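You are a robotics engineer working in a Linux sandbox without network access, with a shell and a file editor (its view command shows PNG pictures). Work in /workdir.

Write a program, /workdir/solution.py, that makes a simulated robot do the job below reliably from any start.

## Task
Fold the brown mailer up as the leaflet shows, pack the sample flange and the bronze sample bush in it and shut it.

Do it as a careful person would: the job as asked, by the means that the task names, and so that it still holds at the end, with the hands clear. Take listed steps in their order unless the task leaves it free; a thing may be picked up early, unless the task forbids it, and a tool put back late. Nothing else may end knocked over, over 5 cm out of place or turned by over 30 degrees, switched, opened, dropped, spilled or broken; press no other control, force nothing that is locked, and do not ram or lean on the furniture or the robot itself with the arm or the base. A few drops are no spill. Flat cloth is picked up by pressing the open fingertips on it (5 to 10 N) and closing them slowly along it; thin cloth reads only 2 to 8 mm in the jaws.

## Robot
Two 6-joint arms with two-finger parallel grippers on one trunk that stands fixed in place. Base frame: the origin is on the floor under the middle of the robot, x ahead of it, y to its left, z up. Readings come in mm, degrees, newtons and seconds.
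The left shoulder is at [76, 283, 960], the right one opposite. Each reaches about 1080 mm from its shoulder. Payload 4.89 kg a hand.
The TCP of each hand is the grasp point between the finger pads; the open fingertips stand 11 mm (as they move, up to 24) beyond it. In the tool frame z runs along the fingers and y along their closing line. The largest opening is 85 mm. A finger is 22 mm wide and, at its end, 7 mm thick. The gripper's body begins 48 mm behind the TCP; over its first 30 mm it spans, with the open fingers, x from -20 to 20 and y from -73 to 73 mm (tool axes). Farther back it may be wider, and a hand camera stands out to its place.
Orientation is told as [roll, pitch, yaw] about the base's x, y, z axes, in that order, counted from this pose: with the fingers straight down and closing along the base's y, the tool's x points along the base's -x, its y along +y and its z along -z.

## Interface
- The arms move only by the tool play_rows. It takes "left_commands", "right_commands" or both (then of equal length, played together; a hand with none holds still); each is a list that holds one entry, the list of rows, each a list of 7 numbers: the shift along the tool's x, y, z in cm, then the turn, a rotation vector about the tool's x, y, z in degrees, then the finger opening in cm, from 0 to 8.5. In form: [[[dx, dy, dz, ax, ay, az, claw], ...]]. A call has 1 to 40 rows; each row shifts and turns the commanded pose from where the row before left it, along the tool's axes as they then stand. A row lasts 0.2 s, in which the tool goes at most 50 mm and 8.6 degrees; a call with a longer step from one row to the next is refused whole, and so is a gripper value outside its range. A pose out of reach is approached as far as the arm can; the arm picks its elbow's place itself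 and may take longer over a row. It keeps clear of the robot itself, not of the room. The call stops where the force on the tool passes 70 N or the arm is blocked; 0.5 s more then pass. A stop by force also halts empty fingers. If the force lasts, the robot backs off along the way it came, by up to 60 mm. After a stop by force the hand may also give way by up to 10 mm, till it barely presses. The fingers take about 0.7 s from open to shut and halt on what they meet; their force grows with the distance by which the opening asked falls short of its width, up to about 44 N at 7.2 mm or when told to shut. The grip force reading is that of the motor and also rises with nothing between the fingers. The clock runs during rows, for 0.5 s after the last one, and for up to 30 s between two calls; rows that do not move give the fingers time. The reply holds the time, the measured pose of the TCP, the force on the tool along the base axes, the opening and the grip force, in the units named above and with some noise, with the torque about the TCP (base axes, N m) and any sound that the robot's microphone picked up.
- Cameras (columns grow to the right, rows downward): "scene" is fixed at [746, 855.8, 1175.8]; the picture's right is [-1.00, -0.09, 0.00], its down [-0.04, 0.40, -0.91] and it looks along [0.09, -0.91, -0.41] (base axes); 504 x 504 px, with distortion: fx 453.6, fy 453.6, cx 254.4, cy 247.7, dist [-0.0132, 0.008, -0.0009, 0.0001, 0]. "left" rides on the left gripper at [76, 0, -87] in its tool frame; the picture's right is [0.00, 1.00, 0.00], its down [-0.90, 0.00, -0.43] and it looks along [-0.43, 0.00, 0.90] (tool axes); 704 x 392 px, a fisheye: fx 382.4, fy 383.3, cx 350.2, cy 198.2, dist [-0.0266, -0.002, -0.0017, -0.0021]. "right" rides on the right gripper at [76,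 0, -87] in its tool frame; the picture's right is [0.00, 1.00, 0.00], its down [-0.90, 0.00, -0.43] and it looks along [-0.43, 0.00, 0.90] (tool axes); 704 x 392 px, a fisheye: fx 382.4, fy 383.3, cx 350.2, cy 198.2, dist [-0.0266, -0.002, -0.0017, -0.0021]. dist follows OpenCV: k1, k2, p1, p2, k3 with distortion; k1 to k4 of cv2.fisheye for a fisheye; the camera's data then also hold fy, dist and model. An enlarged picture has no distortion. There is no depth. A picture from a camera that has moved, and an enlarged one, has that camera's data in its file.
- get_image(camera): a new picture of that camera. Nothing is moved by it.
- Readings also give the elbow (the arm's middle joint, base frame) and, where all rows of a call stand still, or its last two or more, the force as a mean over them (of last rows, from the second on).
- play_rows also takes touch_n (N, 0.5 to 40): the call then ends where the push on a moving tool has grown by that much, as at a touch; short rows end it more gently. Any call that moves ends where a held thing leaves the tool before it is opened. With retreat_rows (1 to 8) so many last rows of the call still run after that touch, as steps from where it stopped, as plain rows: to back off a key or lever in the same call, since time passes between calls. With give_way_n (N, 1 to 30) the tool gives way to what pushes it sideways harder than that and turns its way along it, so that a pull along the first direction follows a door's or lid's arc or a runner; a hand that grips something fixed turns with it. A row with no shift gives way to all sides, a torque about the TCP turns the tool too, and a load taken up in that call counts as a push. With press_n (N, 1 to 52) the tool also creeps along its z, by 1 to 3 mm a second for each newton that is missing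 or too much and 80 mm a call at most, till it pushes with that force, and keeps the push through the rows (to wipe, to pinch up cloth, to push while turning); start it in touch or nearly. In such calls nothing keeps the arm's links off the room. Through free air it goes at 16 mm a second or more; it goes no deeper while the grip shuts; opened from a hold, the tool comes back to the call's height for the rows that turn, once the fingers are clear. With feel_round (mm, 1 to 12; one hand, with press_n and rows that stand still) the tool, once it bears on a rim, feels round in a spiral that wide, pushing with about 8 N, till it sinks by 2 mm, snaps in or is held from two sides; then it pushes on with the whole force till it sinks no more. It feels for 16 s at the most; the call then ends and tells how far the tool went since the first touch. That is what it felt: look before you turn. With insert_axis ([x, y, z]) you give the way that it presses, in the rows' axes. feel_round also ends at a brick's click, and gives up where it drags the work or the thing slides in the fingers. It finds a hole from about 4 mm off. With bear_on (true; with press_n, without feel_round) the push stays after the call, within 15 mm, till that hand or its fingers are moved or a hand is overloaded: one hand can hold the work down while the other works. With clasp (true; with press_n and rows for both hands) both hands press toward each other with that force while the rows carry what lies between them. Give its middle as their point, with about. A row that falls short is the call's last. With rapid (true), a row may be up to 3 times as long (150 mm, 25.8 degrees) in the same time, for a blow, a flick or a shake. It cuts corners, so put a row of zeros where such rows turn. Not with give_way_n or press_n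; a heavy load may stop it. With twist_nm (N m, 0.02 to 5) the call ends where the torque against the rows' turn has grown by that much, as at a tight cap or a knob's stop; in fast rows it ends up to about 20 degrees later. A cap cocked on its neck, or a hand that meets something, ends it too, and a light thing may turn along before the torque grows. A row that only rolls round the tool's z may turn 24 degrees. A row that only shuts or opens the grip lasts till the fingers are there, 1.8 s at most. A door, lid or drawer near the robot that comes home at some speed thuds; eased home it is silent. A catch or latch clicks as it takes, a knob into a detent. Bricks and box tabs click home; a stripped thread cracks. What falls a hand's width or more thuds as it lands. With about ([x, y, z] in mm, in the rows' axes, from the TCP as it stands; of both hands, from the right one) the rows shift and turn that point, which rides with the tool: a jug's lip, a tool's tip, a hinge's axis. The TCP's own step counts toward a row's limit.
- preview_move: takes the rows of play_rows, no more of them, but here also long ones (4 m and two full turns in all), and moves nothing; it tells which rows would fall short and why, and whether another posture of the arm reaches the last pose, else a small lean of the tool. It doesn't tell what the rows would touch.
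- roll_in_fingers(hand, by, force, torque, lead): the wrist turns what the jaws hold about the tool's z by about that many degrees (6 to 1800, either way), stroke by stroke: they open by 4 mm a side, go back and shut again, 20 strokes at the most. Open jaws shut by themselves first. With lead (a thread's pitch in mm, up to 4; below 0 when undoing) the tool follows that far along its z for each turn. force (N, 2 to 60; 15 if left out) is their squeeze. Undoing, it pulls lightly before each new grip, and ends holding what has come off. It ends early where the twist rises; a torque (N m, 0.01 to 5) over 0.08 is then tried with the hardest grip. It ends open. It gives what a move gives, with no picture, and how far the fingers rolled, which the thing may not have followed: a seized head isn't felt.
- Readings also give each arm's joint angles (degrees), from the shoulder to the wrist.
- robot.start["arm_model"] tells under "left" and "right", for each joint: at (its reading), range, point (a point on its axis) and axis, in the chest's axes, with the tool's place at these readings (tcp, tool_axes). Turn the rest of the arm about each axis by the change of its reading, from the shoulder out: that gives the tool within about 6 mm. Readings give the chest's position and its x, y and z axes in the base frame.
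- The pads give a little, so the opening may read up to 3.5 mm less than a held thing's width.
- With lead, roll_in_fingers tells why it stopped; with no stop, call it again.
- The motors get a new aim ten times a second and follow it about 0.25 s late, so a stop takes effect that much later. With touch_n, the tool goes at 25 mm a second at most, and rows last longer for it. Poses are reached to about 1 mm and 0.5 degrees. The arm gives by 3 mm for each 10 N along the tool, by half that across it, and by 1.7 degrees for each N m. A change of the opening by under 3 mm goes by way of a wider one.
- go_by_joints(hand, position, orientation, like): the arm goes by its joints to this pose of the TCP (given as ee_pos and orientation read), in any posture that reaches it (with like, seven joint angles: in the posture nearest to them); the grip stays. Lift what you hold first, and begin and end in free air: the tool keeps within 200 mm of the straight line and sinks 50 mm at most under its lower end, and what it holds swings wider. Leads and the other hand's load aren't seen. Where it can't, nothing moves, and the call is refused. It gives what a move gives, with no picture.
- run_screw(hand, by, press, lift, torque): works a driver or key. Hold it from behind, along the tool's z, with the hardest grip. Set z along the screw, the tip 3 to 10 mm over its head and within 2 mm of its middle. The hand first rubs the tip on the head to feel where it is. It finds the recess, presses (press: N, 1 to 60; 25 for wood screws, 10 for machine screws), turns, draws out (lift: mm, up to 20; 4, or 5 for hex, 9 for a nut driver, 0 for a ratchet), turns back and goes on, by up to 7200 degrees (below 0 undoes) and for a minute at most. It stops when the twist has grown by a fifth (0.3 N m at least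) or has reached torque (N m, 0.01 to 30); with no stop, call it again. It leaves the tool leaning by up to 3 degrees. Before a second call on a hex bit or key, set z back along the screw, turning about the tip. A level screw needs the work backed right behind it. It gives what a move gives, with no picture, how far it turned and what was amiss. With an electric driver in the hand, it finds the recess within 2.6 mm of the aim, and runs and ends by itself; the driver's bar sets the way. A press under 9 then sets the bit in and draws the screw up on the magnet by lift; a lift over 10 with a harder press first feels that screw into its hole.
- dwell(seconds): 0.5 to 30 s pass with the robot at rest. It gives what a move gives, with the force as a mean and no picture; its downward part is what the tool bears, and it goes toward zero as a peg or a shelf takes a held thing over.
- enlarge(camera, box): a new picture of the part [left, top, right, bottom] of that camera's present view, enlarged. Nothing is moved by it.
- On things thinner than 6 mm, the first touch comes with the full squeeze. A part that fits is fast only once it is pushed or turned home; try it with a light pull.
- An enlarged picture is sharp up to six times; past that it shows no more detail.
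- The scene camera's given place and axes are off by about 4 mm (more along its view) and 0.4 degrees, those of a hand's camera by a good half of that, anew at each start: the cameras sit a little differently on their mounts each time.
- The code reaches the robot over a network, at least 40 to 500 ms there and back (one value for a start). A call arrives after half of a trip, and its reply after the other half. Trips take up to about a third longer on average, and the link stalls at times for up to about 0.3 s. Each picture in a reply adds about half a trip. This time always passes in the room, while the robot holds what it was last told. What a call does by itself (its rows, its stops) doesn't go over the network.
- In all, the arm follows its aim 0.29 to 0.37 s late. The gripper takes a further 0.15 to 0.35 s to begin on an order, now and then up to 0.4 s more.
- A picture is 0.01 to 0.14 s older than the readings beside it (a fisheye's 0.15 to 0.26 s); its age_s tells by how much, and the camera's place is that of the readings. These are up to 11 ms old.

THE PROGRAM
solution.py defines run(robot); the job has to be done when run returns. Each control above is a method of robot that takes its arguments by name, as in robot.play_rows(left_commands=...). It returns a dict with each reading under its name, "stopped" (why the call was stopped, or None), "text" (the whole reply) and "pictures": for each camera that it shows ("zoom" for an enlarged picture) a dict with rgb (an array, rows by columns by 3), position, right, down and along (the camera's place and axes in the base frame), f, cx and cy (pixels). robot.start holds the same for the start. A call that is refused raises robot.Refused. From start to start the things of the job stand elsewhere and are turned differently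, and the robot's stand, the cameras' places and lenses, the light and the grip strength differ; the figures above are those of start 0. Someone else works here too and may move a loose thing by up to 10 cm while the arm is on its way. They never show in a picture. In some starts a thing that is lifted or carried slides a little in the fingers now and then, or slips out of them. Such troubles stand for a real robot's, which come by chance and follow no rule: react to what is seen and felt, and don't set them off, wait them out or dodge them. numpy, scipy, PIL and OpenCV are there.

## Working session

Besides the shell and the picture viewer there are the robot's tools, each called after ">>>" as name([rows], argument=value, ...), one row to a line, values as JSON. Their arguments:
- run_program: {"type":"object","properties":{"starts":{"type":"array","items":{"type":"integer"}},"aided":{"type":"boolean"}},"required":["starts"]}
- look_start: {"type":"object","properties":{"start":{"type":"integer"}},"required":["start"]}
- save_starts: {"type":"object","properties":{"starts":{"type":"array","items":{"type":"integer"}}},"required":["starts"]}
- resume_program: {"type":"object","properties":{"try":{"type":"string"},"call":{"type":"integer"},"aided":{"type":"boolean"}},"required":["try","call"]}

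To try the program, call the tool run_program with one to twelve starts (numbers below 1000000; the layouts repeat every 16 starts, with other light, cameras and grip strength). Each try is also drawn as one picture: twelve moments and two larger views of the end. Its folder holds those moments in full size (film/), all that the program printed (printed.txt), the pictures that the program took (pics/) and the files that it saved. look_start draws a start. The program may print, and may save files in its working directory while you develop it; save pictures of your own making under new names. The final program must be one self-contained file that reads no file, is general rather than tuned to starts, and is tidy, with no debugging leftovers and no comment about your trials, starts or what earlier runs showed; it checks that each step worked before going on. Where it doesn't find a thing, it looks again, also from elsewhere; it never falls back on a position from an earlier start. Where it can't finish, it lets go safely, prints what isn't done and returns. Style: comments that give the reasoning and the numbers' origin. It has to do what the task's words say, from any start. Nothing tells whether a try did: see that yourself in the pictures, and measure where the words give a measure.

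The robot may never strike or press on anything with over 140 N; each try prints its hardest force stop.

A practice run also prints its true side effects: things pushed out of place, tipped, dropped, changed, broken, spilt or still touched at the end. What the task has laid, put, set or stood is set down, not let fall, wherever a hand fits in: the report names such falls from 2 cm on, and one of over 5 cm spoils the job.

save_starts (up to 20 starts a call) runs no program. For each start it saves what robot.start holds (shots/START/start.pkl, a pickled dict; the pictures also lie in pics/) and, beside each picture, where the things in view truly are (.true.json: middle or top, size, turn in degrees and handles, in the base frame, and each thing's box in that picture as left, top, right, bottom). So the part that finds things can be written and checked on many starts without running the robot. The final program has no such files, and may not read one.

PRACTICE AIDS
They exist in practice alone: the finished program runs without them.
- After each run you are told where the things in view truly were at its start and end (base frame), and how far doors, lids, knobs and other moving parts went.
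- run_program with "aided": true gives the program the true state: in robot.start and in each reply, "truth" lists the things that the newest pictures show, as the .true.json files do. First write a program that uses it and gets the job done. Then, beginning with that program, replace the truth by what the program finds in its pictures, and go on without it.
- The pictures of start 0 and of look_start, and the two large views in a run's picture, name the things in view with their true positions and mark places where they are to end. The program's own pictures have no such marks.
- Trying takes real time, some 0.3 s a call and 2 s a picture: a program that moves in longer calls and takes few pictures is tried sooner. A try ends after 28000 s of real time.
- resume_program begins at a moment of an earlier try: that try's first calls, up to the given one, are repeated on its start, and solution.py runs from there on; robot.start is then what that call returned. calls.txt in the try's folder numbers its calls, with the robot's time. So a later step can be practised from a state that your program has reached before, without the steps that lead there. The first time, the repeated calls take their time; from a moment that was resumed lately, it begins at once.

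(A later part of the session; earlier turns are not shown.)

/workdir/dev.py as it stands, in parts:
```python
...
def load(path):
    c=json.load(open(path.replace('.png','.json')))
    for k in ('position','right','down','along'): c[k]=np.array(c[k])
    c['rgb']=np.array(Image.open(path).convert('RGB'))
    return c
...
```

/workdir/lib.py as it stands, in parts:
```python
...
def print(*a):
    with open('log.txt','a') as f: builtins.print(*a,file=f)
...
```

View /workdir/v/z.png

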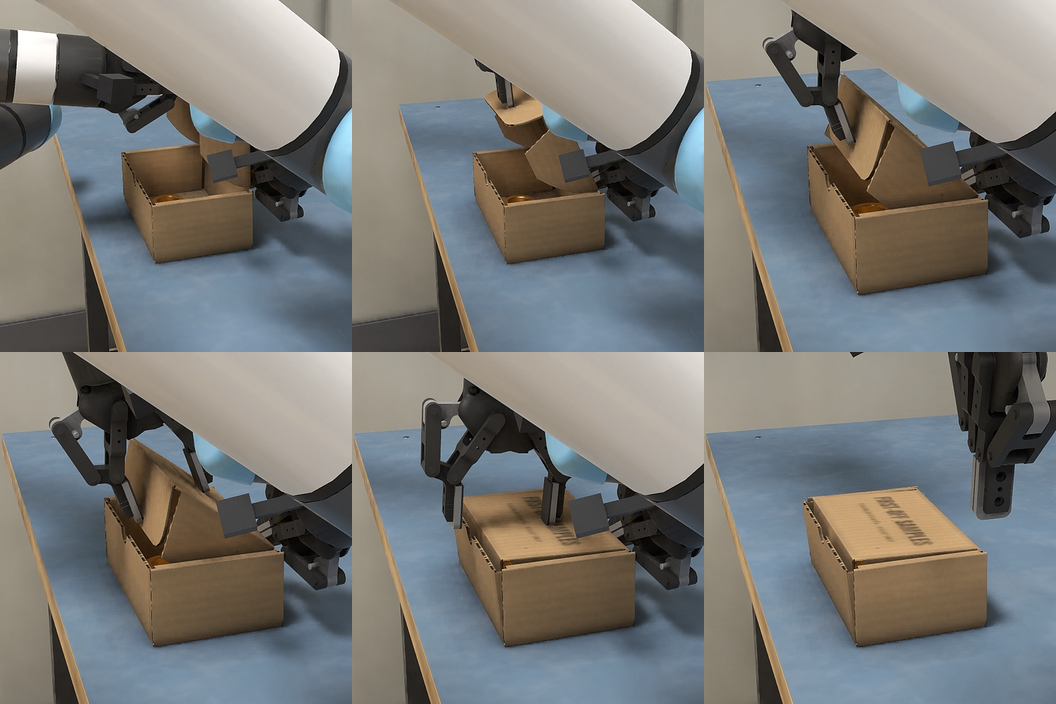

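```bash
cd /workdir && ls && cat lib.py && cat solution.py
```

```text
L
Z
__pycache__
dev.py
lib.py
mont.py
pics
runs
shots
solution.py
start0
steps.py
steps_021.py
v
import numpy as np, json, re
from scipy.spatial.transform import Rotation as Rot
R0=np.diag([-1.,1,-1])
HANDS=('left','right')
def ori(rpy): return Rot.from_euler('xyz',rpy,degrees=True).as_matrix()@R0
def rot(ax,deg):
    ax=np.eye(3)['xyz'.index(ax)] if isinstance(ax,str) else np.asarray(ax,float)/np.linalg.norm(ax)
    return Rot.from_rotvec(ax*np.radians(deg)).as_matrix()
def V(*a): return np.array(a,float)
SH={'front wall':'F','back wall':'B','left front ear':'lfe','right front ear':'rfe','left back ear':'lbe','right back ear':'rbe','left outer wall':'lo','left wall top':'lt','left inner wall':'li','right outer wall':'ro','right wall top':'rt','right inner wall':'ri','lid':'lid','left lid wing':'lw','right lid wing':'rw','tuck flap':'tk'}
import builtins
def print(*a):
    with open('log.txt','a') as f: builtins.print(*a,file=f)
class Bot:
    def __init__(s,robot):
        s.r=robot; s.st=robot.start; s.cmd={}; s.claw={}; s.T={}; s.n=0
        for h in HANDS: s.sync(h); s.claw[h]=min(85,max(0,s.st[h+'_opening']))
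        s.note(s.st)
    def note(s,r):
        s.cur={}
        for t in r.get('truth',[]) or []: s.T[t['name']]=t; s.cur[t['name']]=t
    def pose(s,h): return np.array(s.st[h+'_ee_pos']),ori(s.st[h+'_orientation'])
    def sync(s,h): s.cmd[h]=s.pose(h)
    def F(s,h): return np.array(s.st[h+'_contact_force'])
    def state(s):
        m=s.cur.get('brown mailer')
        o='' if not m else f"box{','.join(map(str,m['centre']))} y{m['yaw']:.0f} t{m['tilt']} "
        return o+' '.join(f"{b}={s.cur['brown mailer '+a]['now']:.0f}" for a,b in SH.items() if 'brown mailer '+a in s.cur)
    def look(s,cam='scene',tag=''):
        r=s.r.get_image(camera=cam); s.n+=1; s.note(r); print(s.n,'LOOK',tag,s.state()); return r
    def go(s,paths,v=150,w=35,hold=0,tag='',sync=True,**kw):
        """paths: hand -> list of (p,R[,claw]); equal lengths, played together"""
        for h in paths:
            if sync and np.linalg.norm(s.F(h))<2.5: s.sync(h)
        way={h:[(*s.cmd[h],s.claw[h])] for h in paths}
        for k in range(len(next(iter(paths.values())))):
            n=1
            for h,P in paths.items():
                p0,Ra,_=way[h][-1]
                n=max(n,int(np.ceil(max(np.linalg.norm(P[k][0]-p0)/(v*.2),np.degrees(Rot.from_matrix(Ra.T@P[k][1]).magnitude())/(w*.2)))))
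            for h,P in paths.items():
                p0,Ra,c0=way[h][-1]; p,R=P[k][:2]; c=P[k][2] if len(P[k])>2 else c0
                rv=Rot.from_matrix(Ra.T@R).as_rotvec()
                way[h]+=[(p0+(p-p0)*i/n,Ra@Rot.from_rotvec(rv*i/n).as_matrix(),c0+(c-c0)*i/n) for i in range(1,n+1)]
        for h in way: way[h]=way[h][1:]+[way[h][-1]]*hold
        N=len(way[h])
        for i in range(0,N,40):
            rows={}
            for h in way:
                rows[h]=[]
                for p,R,c in way[h][i:i+40]:
                    p0,Ra=s.cmd[h]
                    rows[h].append([round(float(x),5) for x in (*(Ra.T@(p-p0)/10),*np.degrees(Rot.from_matrix(Ra.T@R).as_rotvec()),c/10)])
                    s.cmd[h]=(p,R); s.claw[h]=c
            s.st=s.r.play_rows(**{h+'_commands':[rows[h]] for h in rows},**kw); s.n+=1; s.note(s.st)
            extra=[l for l in s.st['text'].split('\n') if not l.startswith(('t:','left_','right_','chest','truth','stopped','hardest','stops so')) and 'joints allow' not in l]
            f=lambda a,d=0: ','.join(f'{x:.{d}f}' for x in a)
            st=s.state().split(' '); ch=[x for x in st if x not in getattr(s,'was',[])]; s.was=st
            print(s.n,tag,f"t={s.st['t']:.0f}",' | '.join(f"{h[0]} e{f(s.pose(h)[0]-s.cmd[h][0])} F{f(s.F(h),1)} o{s.st[h+'_opening']:.1f} g{s.st[h+'_grasp_force']:.0f}" if h in rows else f"{h[0]}F{f(s.F(h))}" for h in HANDS),' '.join(ch),(s.st['stopped'] or '')[:70],extra or '')
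            if 'out of reach' in s.st['text']:
                for h in rows: s.sync(h)
            if s.st['stopped']:
                for h in rows: s.sync(h)
                if 'held thing left' in s.st['stopped']:
                    k=min(N-1,i+int(re.search(r'row (\d+)',s.st['stopped']).group(1)))
                    return s.go({h:way[h][k:] for h in way},v*1.05,min(42,w*1.05),tag=tag,**kw)
                break
        return s.st
import sys; sys.path.insert(0,'/workdir')
from steps import *
def run(robot):
    s=Job(robot); s.look(); s.locate()
    s.backing('right'); s.tuck('left'); s.look(); s.shut('left')
    s.mv('right',[((100,40,50),lean(60)),((100,190,80),lean(60)),((0,250,150),lean(10))]); s.mv('left',[((-58,150,200),lean(0,0,0))]); s.snap()
    s.st=robot.dwell(seconds=30); s.look()
```

```bash
cd /workdir && cat steps.py && cat dev.py && cat L Z
```

```text
from lib import *
M=np.diag([1.,-1,1])
sin=lambda a: np.sin(np.radians(a)); cos=lambda a: np.cos(np.radians(a))
def tiplen(c): return 24+np.sqrt(57**2-(c/2-5.5)**2)-56.73
def lean(out=0,fwd=0,roll=0,yaw=0): return rot('z',yaw)@rot('x',-out)@rot('y',-fwd)@R0@rot('z',roll)
class Job(Bot):
    def locate(s):
        T=s.cur if 'brown mailer' in s.cur else s.T
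        m=T['brown mailer']; s.O=V(*m['centre'][:2],740); th=m['yaw']+90
        e=[]
        for t in T.values():
            if 'axis' in t and 'wall' in t['name']:
                a=np.degrees(np.arctan2(t['axis'][1],t['axis'][0])); e.append((a-th+45)%90-45)
        s.th=th+(np.mean(e)*.6 if e else 0); s.B=rot('z',s.th)
    def W(s,h,p,R,c=0,off=(0,0,0)):
        p=V(*p)-R@(V(*off)+V(0,0,tiplen(c)))
        if h=='right': p=M@p; R=M@R@M
        return (s.O+s.B@p,s.B@R,c)
    def dirn(s,h,d): return s.B@(M@V(*d) if h=='right' else V(*d))
    def where(s,h,off=(0,0,0)):
        p,R=s.pose(h); p=s.B.T@(p-s.O); R=s.B.T@R
        if h=='right': p=M@p; R=M@R@M
        return p+R@(V(*off)+V(0,0,tiplen(s.st[h+'_opening'])))
    def mv(s,h,P,**kw): return s.go({h:[s.W(h,*p) for p in P]},**kw)
    def up(s,h,dz): s.go({h:[(s.cmd[h][0]+V(0,0,dz),s.cmd[h][1])]})
    def press(s,h,n):
        s.go({h:[s.cmd[h]]},hold=5,press_n=n,bear_on=True,insert_axis=list(s.cmd[h][1].T@V(0,0,-1)),tag='press'); s.sync(h)
    def lift(s,h,dz):
        s.up(h,dz); s.sync(h)
    def snap(s,pad=150):
        if not hasattr(s,'cam'): s.cam=s.look()['pictures']['scene']
        c=s.cam
        d=s.O+V(0,0,60)-V(*c['position']); z=d@V(*c['along'])
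        x=c['cx']+c['f']*(d@V(*c['right']))/z; y=c['cy']+c['f']*(d@V(*c['down']))/z; r=pad*c['f']/z
        s.r.enlarge(camera='scene',box=[int(max(0,x-r)),int(max(0,y-r)),int(min(504,x+r)),int(min(504,y+r))]); s.n+=1
    def drag(s,O,th):
        R=lean(8)
        s.go({h:[s.W(h,(20,135,40),R),s.W(h,(20,135,6),R)] for h in HANDS})
        O0,t0=s.O,s.th; P={h:[s.cmd[h]]*5 for h in HANDS}
        for k in np.linspace(0,1,9)[1:]:
            s.O=O0+(O-O0)*k; s.B=rot('z',t0+(th-t0)*k)
            for h in HANDS: P[h].append(s.W(h,(20,135,6),R))
        s.go(P,v=60,press_n=6,hold=1,tag='drag')
        for h in HANDS: s.sync(h)
        s.go({h:[(s.cmd[h][0]+V(0,0,40),s.cmd[h][1])] for h in HANDS})
        s.locate()
    def backp(s,t,v=56,gap=0):
        r=188; d=1.3+gap+11*sin(t)+max(0,cos(t))*12+max(0,-cos(t))*6
        return ((51.5+r*cos(t)+d*sin(t),v,1.3+r*sin(t)-d*cos(t)),lean(62),85,(0,42.5,0))
    def backq(s,t,r,out,fwd,v=40):
        return ((51.5+r*cos(t)+1.3*sin(t),v,1.3+r*sin(t)-1.3*cos(t)),lean(out,fwd),85,(11,48.5,0))
    def back(s,a='left',b='right'):
        R=lean(0,62); off=(11,0,0); S=lean(62); o2=(0,42.5,0)
        s.go({a:[s.W(a,(-92,30,50),R,85,off),s.W(a,(-92,30,10),R,85,off)],b:[s.W(b,(236,150,70),S,85,o2),s.W(b,(236,105,30),S,85,o2)]})
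        s.mv(a,[((-90,30,-13),R,85,off)],v=25,tag='seesaw')
        s.mv(b,[((236,100,16),S,85,o2),((236,56,16),S,85,o2)],v=80,tag='under')
        s.mv(a,[((-90,30,15),R,85,off),((-30,30,14),R,85,off),((s.edge+18-s.O[0],30,5),R,85,off)],v=50,tag='hold'); s.press(a,30); s.locate()
        s.mv(b,[s.backp(t) for t in np.linspace(10,130,16)],tag='back')
        s.mv(b,[s.backq(130,150,50,-10,50),s.backq(130,100,40,-15),s.backq(130,48,30,-15)],v=100,tag='back slide'); s.snap(200)
        s.mv(b,[s.backq(t,48,30,-15) for t in (138,146,153,160)],v=25,hold=25,tag='back set',sync=False); s.snap(200)
        s.mv(b,[s.backq(130,48,35,-15),s.backq(105,48,50,-20),s.backq(85,48,60,-20),s.backq(65,55,60,-20,60),s.backq(60,70,60,-20,170)],v=100,tag='back free')
        s.lift(a,30); s.locate()
    def hold(s,h):
        R=lean(0,6)
        s.mv(h,[((0,200,120),lean(20,6),85),((0,105,90),R,85),((0,105,30),R,85),((20,105,6),R,85)]); s.press(h,32); s.locate()
    def slide(s,h,dx):
        s.lift(h,25); R=lean(0,12)
        s.mv(h,[((7,105,12),R,85),((7,105,6),R,85)]); p,R=s.cmd[h]
        s.go({h:[(p,R)]*5+[(p+V(dx/.8,0,0),R)]},v=50,press_n=10,insert_axis=list(R.T@V(0,0,-1)),hold=1,tag='slide'); s.sync(h)
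        s.press(h,30); s.locate()
    def frontp(s,t,v=15,gap=0):
        pitch=min(55,max(35,177-t)); R=lean(0,pitch)
        r,back=(61.5,15) if t<35 else (46.5,0)
        d=1.3+gap
        return ((-51.5-r*cos(t)-d*sin(t),v,1.3+r*sin(t)-d*cos(t)),R,0,(-11,0,-back))
    def front(s,h,top=160):
        s.mv(h,[((-140,30,30),lean(0,55)),((-135,30,-20),lean(0,55)),s.frontp(0,30,5)])
        s.mv(h,[s.frontp(t,30) for t in np.linspace(0,top,24)],v=50,hold=25,tag='front')
        s.mv(h,[s.frontp(t,30) for t in np.linspace(top,75,8)]+[((-100,60,70),lean(0,50))],tag='front'); s.locate()
    def ear(s,h,e,top=165):
        # e=+1 back, -1 front
        P=[]
        for t in np.linspace(-60,top,20):
            yaw=-12*max(t,0)/150 if e>0 else 0
            R=lean(50,0,0,yaw); r=32
            c=V(e*(52-r*sin(t)),90.5+r*cos(t),20); n=V(e*cos(t),sin(t),0)
            if t<0: c=V(e*(52-50*sin(t)),90.5+r,20); n=V(e,0,0)
            k=np.clip((90-t)/15,-1,1)
            P.append((c+1.3*n,R,0,(e*11*k,-6,0)))
        R=lean(50)
        s.mv(h,[((e*105,165,45),R),((e*108,150,22),R),P[0]])
        s.mv(h,P,v=60,hold=20,tag='ear')
        s.mv(h,P[-2:12:-1]+[((e*15,115,22),R),((e*15,150,50),R)],v=100,tag='ear free')
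        s.mv(h,[((e*105,150,50),R),((e*105,75,50),R)])
        s.mv(h,[((e*51,75,50),R,0,(e*11,0,0))],v=60,hold=1,tag='nudge')
        s.mv(h,[((e*85,75,50),R),((e*85,160,50),R)],tag='rest'); s.locate()
    def sidep(s,g,b,r,gap=0):
        d=1.3+gap; r+=6.2
        return (93+62.5*cos(g)+r*cos(g+b)+d*sin(g+b), 1.3+62.5*sin(g)+r*sin(g+b)-d*cos(g+b))
    def feel_edge(s,h,y,x):
        R=R0
        s.go({h:[(V(x-30,y,800),R,0),(V(x-30,y,750),R,0)]},hold=1)
        s.go({h:[(V(x+10,y,750),R,0)]},v=8,touch_n=2,tag='edge')
        e=s.pose(h)[0][0]+11; print('edge',y,e)
        s.go({h:[(V(e-30,y,750),R,0),(V(e-30,y,820),R,0)]})
        return e
    def side(s,h):
        sg=1 if h=='left' else -1
        u=s.edge-18-(s.O+s.B@V(0,sg*215,0))[0]; c=45; o=(0,c/2,0); print('u',u)
        R=lean(45,10)
        s.mv(h,[((u,240,50),R,c,o),((u,232,5),R,c,o),((u,222,-12),R,c,o),((u,203,-26),R,c,o)])
        P=[((np.interp(g,[20,70],[u,-15]),*s.sidep(g,b,r,gap)),lean(t,np.interp(g,[20,70],[10,4])),c,o) for g,b,r,gap,t in
           ((5,0,41,16,45),(15,0,40,11,45),(30,0,37,6,45),(45,0,33,0,45),(60,0,28,0,40),(75,0,26,0,30),(92,0,26,0,20),(93,20,26,0,15),(93,40,26,0,15),(93,60,26,0,15),(92,80,26,0,15))]
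        s.mv(h,P[:7],v=70,tag='raise'); s.snap()
        s.mv(h,P[7:],v=40,tag='top',sync=False); s.snap()
        s.mv(h,[((-15,80,110),lean(15,4),c,o),((-15,150,140),lean(20,4),c,o)],tag='let go'); s.locate()
        u=-8; c=36; o=(0,-c/2-3,0)
        s.mv(h,[((u,195,135),lean(35,4),c,o),((u,185,75),lean(35,4),c,o)])
        s.mv(h,[((u,*s.sidep(g,b,28,gap)),lean(t,4),c,o) for g,b,gap,t in ((50,45,5,25),(60,50,4,20),(72,55,3,12),(85,60,2,5),(91,70,1,0),(91,88,0,0))],v=50,tag='over'); s.snap()
        s.mv(h,[((u,96-c/2,z),lean(0,4),c) for z in (55,45)],v=40,tag='down',sync=False)
        s.mv(h,[((u,96-c/2,z),lean(0,4),c) for z in (24,)],v=40,tag='down',sync=False); s.snap()
        s.mv(h,[((u,95-c/2,24),lean(0,4),c) for c in (32,26,20,14)],hold=3,tag='squeeze',sync=False)
        s.mv(h,[((u,90,24),lean(0,4),8),((u,90,24),lean(0,4),0)],hold=5,tag='squeeze',sync=False); s.snap()
    def seat(s,h):
        R=lean(0,4)
        s.mv(h,[((-8,90,24),R,40)],hold=4); s.mv(h,[((-8,90,80),R,40),((-5,89,80),R,0)],hold=3); s.mv(h,[((-5,89,69),R,0)])
        s.go({h:[s.cmd[h]]},hold=20,press_n=20,tag='seat'); s.sync(h); s.lift(h,15)
    def grip(s,h,u=-8,fwd=4,z=35):
        R=lean(0,fwd); s.locate()
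        s.mv(h,[((u-45*np.tan(np.radians(fwd)),90,z+45),R,30),((u,90,z),R,30)],v=80); s.mv(h,[((u,90,z),R,4)],hold=4,tag='grip')
    def ungrip(s,h):
        p,R=s.cmd[h]; s.go({h:[(p,R,30)]},hold=3); s.go({h:[(p-60*R[:,2],R,30)]}); s.locate()
    def shift(s,h,O,th):
        s.locate(); p,R=s.pose(h); D=rot('z',th-s.th); q=O+D@(p-s.O); z=V(0,0,2)
        s.go({h:[(p+z,R),(q+z,D@R),(q,D@R)]},v=80,tag='shift'); s.locate()
    def wing(s,h,top=165):
        P=[]; R=lean(58)
        for t in np.linspace(-50,top,20):
            r=38; u=np.interp(t,[-50,0,60,120],[60,50,50,66])
            c=V(u-r*sin(t),82.5+r*cos(t),116); n=V(cos(t),sin(t),0)
            if t<0: c[1]=82.5+r; n=V(1,0,0)
            P.append((c+1.3*n,lean(58,0,0,10*max(t,0)/150),0,(11*np.clip((90-t)/15,-1,1),-6,0)))
        s.mv(h,[((0,175,110),R),((100,165,116),R),P[0]])
        s.mv(h,P,v=60,hold=20,tag='wing'); s.snap()
        s.mv(h,P[-2:11:-1]+[((15,130,116),R),((0,170,130),lean(40))],v=100,tag='wing free'); s.locate()
    def pack(s,h,name,v,w):
        c=V(*s.T[name]['centre'][:2],740); R=s.W(h,(0,0,0),lean(0,8))[1]
        def at(p,z,c): return (p+V(0,0,z)-R[:,2]*tiplen(w),R,c)
        s.go({h:[at(c,110,w+25),at(c,8,w+25)]},v=200); s.go({h:[at(c,8,0)]},hold=4,tag='grasp')
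        q=s.O+s.dirn(h,(-10,v,0))
        s.go({h:[at(c,90,0),at(V(q[0]-15,c[1],740),90,0),at(q-V(15,0,0),90,0),at(q,85,0),at(q,18,0)]},tag='carry')
        s.go({h:[at(q,5,0)]},v=15,touch_n=3,tag='set'); p,R=s.cmd[h]
        s.go({h:[(p,R,w+7)]},hold=4); s.snap(); s.go({h:[at(q,90,w+7),at(q+s.dirn(h,(-25,0,0)),100,w+7),at(q+s.dirn(h,(-25,190,0)),100,w+7)]},tag='out'); s.locate()
    def backing(s,h):
        R=lean(60,0,0,-10); o=(11,0,0)
        s.mv(h,[((110,190,70),R,0,o),((85,25,50),R,0,o),((53,25,50),R,0,o)],v=120,tag='backing')
    def tuck(s,h,top=82):
        v=0; L=lambda f: lean(0,f,-90)
        s.mv(h,[((-30,150,240),lean(0,10,-30),40),((48,v,238),L(8),40),((52,v,177),L(8),40)])
        s.mv(h,[((52,v,175),L(8),5)],hold=4,tag='pinch')
        P=[((np.interp(t,[8,25],[54,48])-12*sin(t),v,163+12*cos(t)),L(t),5) for t in np.linspace(8,top,14)]
        s.mv(h,P,tag='tuck',hold=5); s.snap(200)
        s.mv(h,[((38,v,170),L(68),40),((30,v,178),L(55),48),((-10,v,212),L(50),48),((25,v,228),L(10),48)],tag='tuck free')
    def shut(s,h):
        v=-10; c=52; o=(0,c/2,0); L=lambda f: lean(0,f,-90)
        def at(a,th,r,fwd=0):
            C=V(51.5-100.3*cos(a),v,62.8+100.3*sin(a)); p=th-a
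            return (C+r*V(-cos(p),0,-sin(p))+1.3*V(-sin(p),0,cos(p)),L(fwd),c,o)
        s.mv(h,[((28,v,215),L(5),c,o),at(87,42,34,5),at(78,50,33,5),at(70,68,32,5),at(62,82,32,5)],v=60,tag='shut'); s.snap(200)
        s.mv(h,[at(52,93,32,8),at(46,110,32,14),at(40,125,32,18)],v=60,tag='shut',sync=False); s.snap()
        s.mv(h,[at(31,125,32,18),at(23,122,30,18)],v=40,tag='shut',sync=False); s.snap()
        s.mv(h,[((8,v,82),L(8),52,(0,-26,0)),((6,v,76),L(0),66,(0,-33,0)),((4,v,62),L(-5),72,(0,-36,0))],v=20,hold=20,tag='shut',sync=False); s.snap()
        s.mv(h,[((-4,v,100),L(0),70,(0,-35,0))],v=50,hold=5,tag='off')
import numpy as np, json, cv2
from PIL import Image
def load(path):
    c=json.load(open(path.replace('.png','.json')))
    for k in ('position','right','down','along'): c[k]=np.array(c[k])
    c['rgb']=np.array(Image.open(path).convert('RGB'))
    return c
def project(c,P):
    d=np.asarray(P,float)-c['position']
    x,y,z=d@c['right'],d@c['down'],d@c['along']
    m=c.get('model')
    if m=='fisheye':
        r=np.hypot(x,y)+1e-9; t=np.arctan2(r,z); k=c['dist']
        td=t*(1+k[0]*t**2+k[1]*t**4+k[2]*t**6+k[3]*t**8)
        td=np.where(t<1.3,td,10)
        a,b=x/r*td,y/r*td
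    else:
        z=np.maximum(z,1e-3)
        a,b=x/z,y/z
        if m=='radial':
            k1,k2,p1,p2,k3=c['dist']; r2=a*a+b*b; s=1+k1*r2+k2*r2**2+k3*r2**3
            a,b=a*s+2*p1*a*b+p2*(r2+2*a*a), b*s+p1*(r2+2*b*b)+2*p2*a*b
    return np.stack([c['f']*a+c['cx'],c.get('fy',c['f'])*b+c['cy']],-1)
def rectify(c,o,th,ur,vr,s,z=743):
    # image: columns = -v (left at left), rows = -u (lid on top)
    u=np.arange(ur[1],ur[0],-1/s); v=np.arange(vr[1],vr[0],-1/s)
    U,V=np.meshgrid(u,v,indexing='ij'); t=np.radians(th)
    P=np.stack([o[0]+U*np.cos(t)-V*np.sin(t),o[1]+U*np.sin(t)+V*np.cos(t),U*0+z],-1)
    q=project(c,P).astype(np.float32)
    return cv2.remap(c['rgb'],q[...,0],q[...,1],cv2.INTER_CUBIC)
#!/bin/bash
d=$(ls -d /workdir/runs/* | tail -${1:-1} | head -1); echo $d; cat $d/log.txt | sed 's/  */ /g; s/ g[0-9][0-9]*//g; s/\.0\([],]\)/\1/g'; tail -5 $d/printed.txt
#!/bin/bash
d=$(ls -d /workdir/runs/* | tail -${3:-1} | head -1); python3 /workdir/mont.py /workdir/v/z.png ${1:-4} ${2:-0.75} $d/pics/*zoom.png; ls $d/pics/*zoom.png | wc -l
```

View /workdir/start0/pics/000_scene.png

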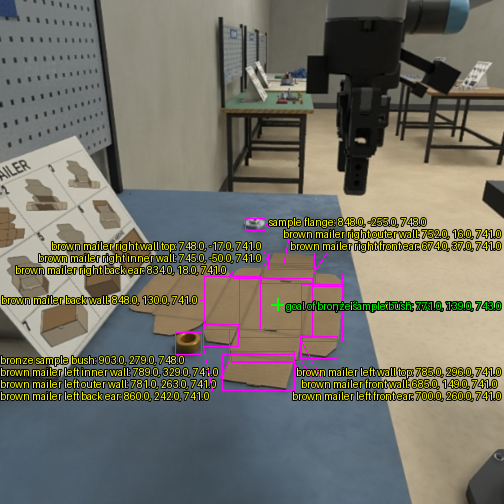

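```bash
cd /workdir && ls runs shots shots/0 shots/0/pics runs/023*/ runs/023*/pics; cat shots/0/pics/*scene.true.json | head -120; cat mont.py
```

```text
runs:
002_start6
003_start11
004_start11
005_start11
006_start11
007_start11
008_start11
009_start11
010_start11
011_start11
012_start11
013_start11
014_start11
015_start11
016_start11
017_start11
018_start11
019_start11
020_start11
021_start11
022_start11
023_start11

runs/023_start11/:
calls.txt
film
film.png
log.txt
pics
printed.txt
solution.py

runs/023_start11/pics:
172_scene.json
172_scene.png
173_scene.json
173_scene.png
178_scene.json
178_scene.png
179_zoom.json
179_zoom.png
181_scene.json
181_scene.png
183_zoom.json
183_zoom.png
185_zoom.json
185_zoom.png
187_zoom.json
187_zoom.png
189_zoom.json
189_zoom.png
194_zoom.json
194_zoom.png
197_scene.json
197_scene.png

shots:
0
1
10
11
12
13
14
15
2
3
4
5
6
7
8
9

shots/0:
pics
start.pkl

shots/0/pics:
000_left.json
000_left.png
000_left.true.json
000_right.json
000_right.png
000_right.true.json
000_scene.json
000_scene.png
000_scene.true.json
{"time_s": 0.0, "things": [{"name": "brown mailer", "centre": [767.0, 139.0, 741.0], "size": [186.0, 103.0, 3.0], "yaw": -97.0, "tilt": 0, "foot_top_z": [740.0, 743.0], "box": [239, 278, 312, 337]}, {"name": "sample flange", "centre": [848.0, -255.0, 748.0], "size": [54.0, 54.0, 17.0], "yaw": 97.0, "tilt": 0, "foot_top_z": [740.0, 757.0], "box": [245, 218, 265, 230]}, {"name": "brown mailer inside", "top": [771.0, 139.0, 743.0], "size": [142.0, 76.0], "yaw": -97.0}, {"name": "bronze sample bush", "centre": [903.0, 279.0, 748.0], "size": [38.0, 38.0, 17.0], "yaw": 99.0, "tilt": 0, "foot_top_z": [740.0, 757.0], "box": [175, 332, 201, 354]}, {"name": "brown mailer left front ear", "centre": [700.0, 260.0, 741.0], "handles": [[705.0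, 277.0, 741.0]], "moves": "turns", "axis": [0.99, -0.12, 0.0], "pivot": [695.0, 238.0, 741.0], "now": -0.0, "shut_open": [90.0, 0.0], "box": [300, 336, 337, 358]}, {"name": "brown mailer right inner wall", "centre": [745.0, -50.0, 741.0], "handles": [[742.0, -72.0, 741.0]], "moves": "turns", "axis": [-0.99, 0.12, 0.0], "pivot": [748.0, -21.0, 741.0], "now": -0.0, "shut_open": [90.0, 0.0], "box": [268, 253, 314, 267]}, {"name": "brown mailer left inner wall", "centre": [789.0, 329.0, 741.0], "handles": [[791.0, 351.0, 741.0]], "moves": "turns", "axis": [0.99, -0.12, 0.0], "pivot": [785.0, 299.0, 741.0], "now": -0.0, "shut_open": [90.0, 0.0], "box": [222, 354, 294, 390]}, {"name": "brown mailer left wall top", "centre": [785.0, 296.0, 741.0], "moves": "turns", "axis": [0.99, -0.12, 0.0], "pivot": [784.0, 293.0, 741.0], "now": -0.0, "shut_open": [90.0, 0.0], "box": [231, 351, 294, 362]}, {"name": "brown mailer left outer wall", "centre": [781.0, 263.0, 741.0], "moves": "turns", "axis": [0.99, -0.12, 0.0], "pivot": [777.0, 232.0, 741.0], "now": -0.0, "shut_open": [90.0, 0.0], "box": [229, 329, 301, 361]}, {"name": "brown mailer right front ear", "centre": [674.0, 37.0, 741.0], "handles": [[676.0, 20.0, 741.0]], "moves": "turns", "axis": [-0.99, 0.12, 0.0], "pivot": [674.0, 60.0, 741.0], "now": -0.0, "shut_open": [90.0, 0.0], "box": [313, 273, 342, 286]}, {"name": "brown mailer right wall top", "centre": [748.0, -17.0, 741.0], "moves": "turns", "axis": [-0.99, 0.12, 0.0], "pivot": [749.0, -14.0, 741.0], "now": -0.0, "shut_open": [90.0, 0.0], "box": [268, 263, 314, 269]}, {"name": "brown mailer right outer wall", "centre": [752.0, 16.0, 741.0], "moves": "turns", "axis": [-0.99, 0.12, 0.0], "pivot": [756.0, 47.0, 741.0], "now": -0.0, "shut_open": [90.0, 0.0], "box": [261, 265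, 315, 283]}, {"name": "brown mailer front wall", "centre": [685.0, 149.0, 741.0], "moves": "turns", "axis": [0.12, 0.99, 0.0], "pivot": [715.0, 145.0, 741.0], "now": 0.0, "shut_open": [90.0, 0.0], "box": [301, 284, 342, 341]}, {"name": "brown mailer left back ear", "centre": [860.0, 242.0, 741.0], "handles": [[858.0, 259.0, 741.0]], "moves": "turns", "axis": [0.99, -0.12, 0.0], "pivot": [859.0, 219.0, 741.0], "now": 0.0, "shut_open": [90.0, 0.0], "box": [203, 324, 238, 346]}, {"name": "brown mailer right back ear", "centre": [834.0, 18.0, 741.0], "handles": [[828.0, 2.0, 741.0]], "moves": "turns", "axis": [-0.99, 0.12, 0.0], "pivot": [838.0, 41.0, 741.0], "now": 0.0, "shut_open": [90.0, 0.0], "box": [233, 267, 263, 278]}, {"name": "brown mailer back wall", "centre": [848.0, 130.0, 741.0], "moves": "turns", "axis": [-0.12, -0.99, 0.0], "pivot": [818.0, 134.0, 741.0], "now": -0.0, "shut_open": [90.0, 0.0], "box": [204, 276, 260, 329]}]}import sys
from PIL import Image
def mont(files,out,cols,scale=1):
    ims=[Image.open(f).convert('RGB') for f in files]
    ims=[i.resize((int(i.width*scale),int(i.height*scale)),Image.LANCZOS) for i in ims]
    w=max(i.width for i in ims);h=max(i.height for i in ims)
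    rows=(len(ims)+cols-1)//cols
    M=Image.new('RGB',(w*cols,h*rows))
    for k,i in enumerate(ims): M.paste(i,((k%cols)*w,(k//cols)*h))
    M.save(out)
if __name__=='__main__':
    mont(sys.argv[4:],sys.argv[1],int(sys.argv[2]),float(sys.argv[3]))
```

```bash
cd /workdir && python3 mont.py v/all.png 4 0.8 $(for i in $(seq 0 15); do echo shots/$i/pics/000_scene.png; done) && python3 - <<'E'
import json,pickle
for i in range(16):
    T={}
    for c in ('scene','left','right'):
        for t in json.load(open(f'shots/{i}/pics/000_{c}.true.json'))['things']: T[t['name']]=t
    s=pickle.load(open(f'shots/{i}/start.pkl','rb'))
    m=T['brown mailer']
    print(i,m['centre'][:2],(m['yaw']+90+180)%360-180,'fl',T.get('sample flange',{}).get('centre'),'bu',T.get('bronze sample bush',{}).get('centre'),'L',[round(x) for x in s['left_ee_pos']],[round(x) for x in s['left_orientation']],'R',[round(x) for x in s['right_ee_pos']],[round(x) for x in s['right_orientation']],[round(x) for x in s['pictures']['scene']['position']],[k for k in T if 'mailer' not in k and 'sample' not in k])
print(s.keys())
E
```

```text
0 [767.0, 139.0] -7.0 fl [848.0, -255.0, 748.0] bu [903.0, 279.0, 748.0] L [684, 358, 1047] [0, 0, 0] R [576, -165, 992] [0, 0, 0] [746, 856, 1176] []
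1 [750.0, 114.0] -12.0 fl [683.0, -199.0, 748.0] bu [1001.0, 375.0, 748.0] L [559, 360, 1056] [0, 0, 0] R [585, -208, 1011] [0, 0, 0] [741, 896, 1241] []
2 [777.0, 37.0] -30.0 fl [803.0, -274.0, 748.0] bu [897.0, 253.0, 748.0] L [638, 265, 1004] [0, 0, 0] R [671, -319, 1051] [0, 0, 0] [797, -854, 1082] []
3 [726.0, -34.0] 14.0 fl [876.0, -310.0, 748.0] bu [712.0, 354.0, 748.0] L [514, 225, 1064] [0, 0, 0] R [719, -340, 988] [0, 0, 0] [231, 654, 1123] []
4 [785.0, 38.0] -35.0 fl [832.0, -258.0, 748.0] bu [775.0, 347.0, 748.0] L [563, 240, 1050] [0, 0, 0] R [539, -155, 1022] [0, 0, 0] [262, -646, 1075] []
5 [826.0, 95.0] -135.0 fl [800.0, -218.0, 748.0] bu [869.0, 371.0, 748.0] L [651, 328, 1076] [0, 0, 0] R [545, -131, 1069] [0, 0, 0] [372, -598, 1176] []
6 [790.0, -134.0] -28.0 fl [708.0, -371.0, 748.0] bu [859.0, 219.0, 748.0] L [410, 568, 1144] [0, 0, 0] R [504, -245, 1031] [0, 0, 0] [287, -821, 1308] []
7 [742.0, 94.0] -25.0 fl [904.0, -192.0, 748.0] bu [658.0, 261.0, 748.0] L [540, 322, 986] [0, 0, 0] R [691, -265, 998] [0, 0, 0] [263, -697, 1057] []
8 [743.0, 71.0] 10.0 fl [789.0, -343.0, 748.0] bu [839.0, 340.0, 748.0] L [574, 308, 1021] [0, 0, 0] R [618, -255, 1042] [0, 0, 0] [217, -656, 1093] []
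9 [768.0, 57.0] -17.0 fl [727.0, -208.0, 748.0] bu [890.0, 346.0, 748.0] L [492, 270, 1065] [0, 0, 0] R [571, -214, 1012] [0, 0, 0] [366, -634, 1156] []
10 [753.0, 44.0] -17.0 fl [778.0, -359.0, 748.0] bu [907.0, 228.0, 748.0] L [637, 208, 1065] [0, 0, 0] R [588, -227, 974] [0, 0, 0] [658, -837, 1258] []
11 [740.0, -13.0] 2.0 fl [878.0, -215.0, 748.0] bu [758.0, 258.0, 748.0] L [619, 297, 1061] [0, 0, 0] R [613, -237, 983] [0, 0, 0] [534, -749, 1072] []
12 [765.0, 79.0] 27.0 fl [876.0, -173.0, 748.0] bu [837.0, 289.0, 748.0] L [639, 332, 1080] [0, 0, 0] R [400, -587, 1004] [0, 0, 0] [-209, -1566, 1345] []
13 [734.0, -41.0] -5.0 fl [846.0, -283.0, 748.0] bu [701.0, 286.0, 748.0] L [572, 174, 1011] [0, 0, 0] R [525, -195, 1063] [0, 0, 0] [370, 781, 1213] []
14 [721.0, -29.0] -2.0 fl [894.0, -216.0, 748.0] bu [902.0, 212.0, 748.0] L [389, 609, 1025] [0, 0, 0] R [573, -231, 972] [0, 0, 0] [41, -1418, 1194] []
15 [827.0, 110.0] -145.0 fl [941.0, -266.0, 748.0] bu [886.0, 361.0, 748.0] L [374, 646, 991] [0, 0, 0] R [422, -578, 1167] [0, 0, 0] [-381, -1484, 1324] []
dict_keys(['stopped', 'text', 't', 'left_ee_pos', 'left_orientation', 'left_contact_force', 'left_moment', 'left_opening', 'left_grasp_force', 'left_joint angles', 'left_elbow', 'right_ee_pos', 'right_orientation', 'right_contact_force', 'right_moment', 'right_opening', 'right_grasp_force', 'right_joint angles', 'right_elbow', 'chest position', 'chest axes', 'pictures', 'arm_model'])
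```

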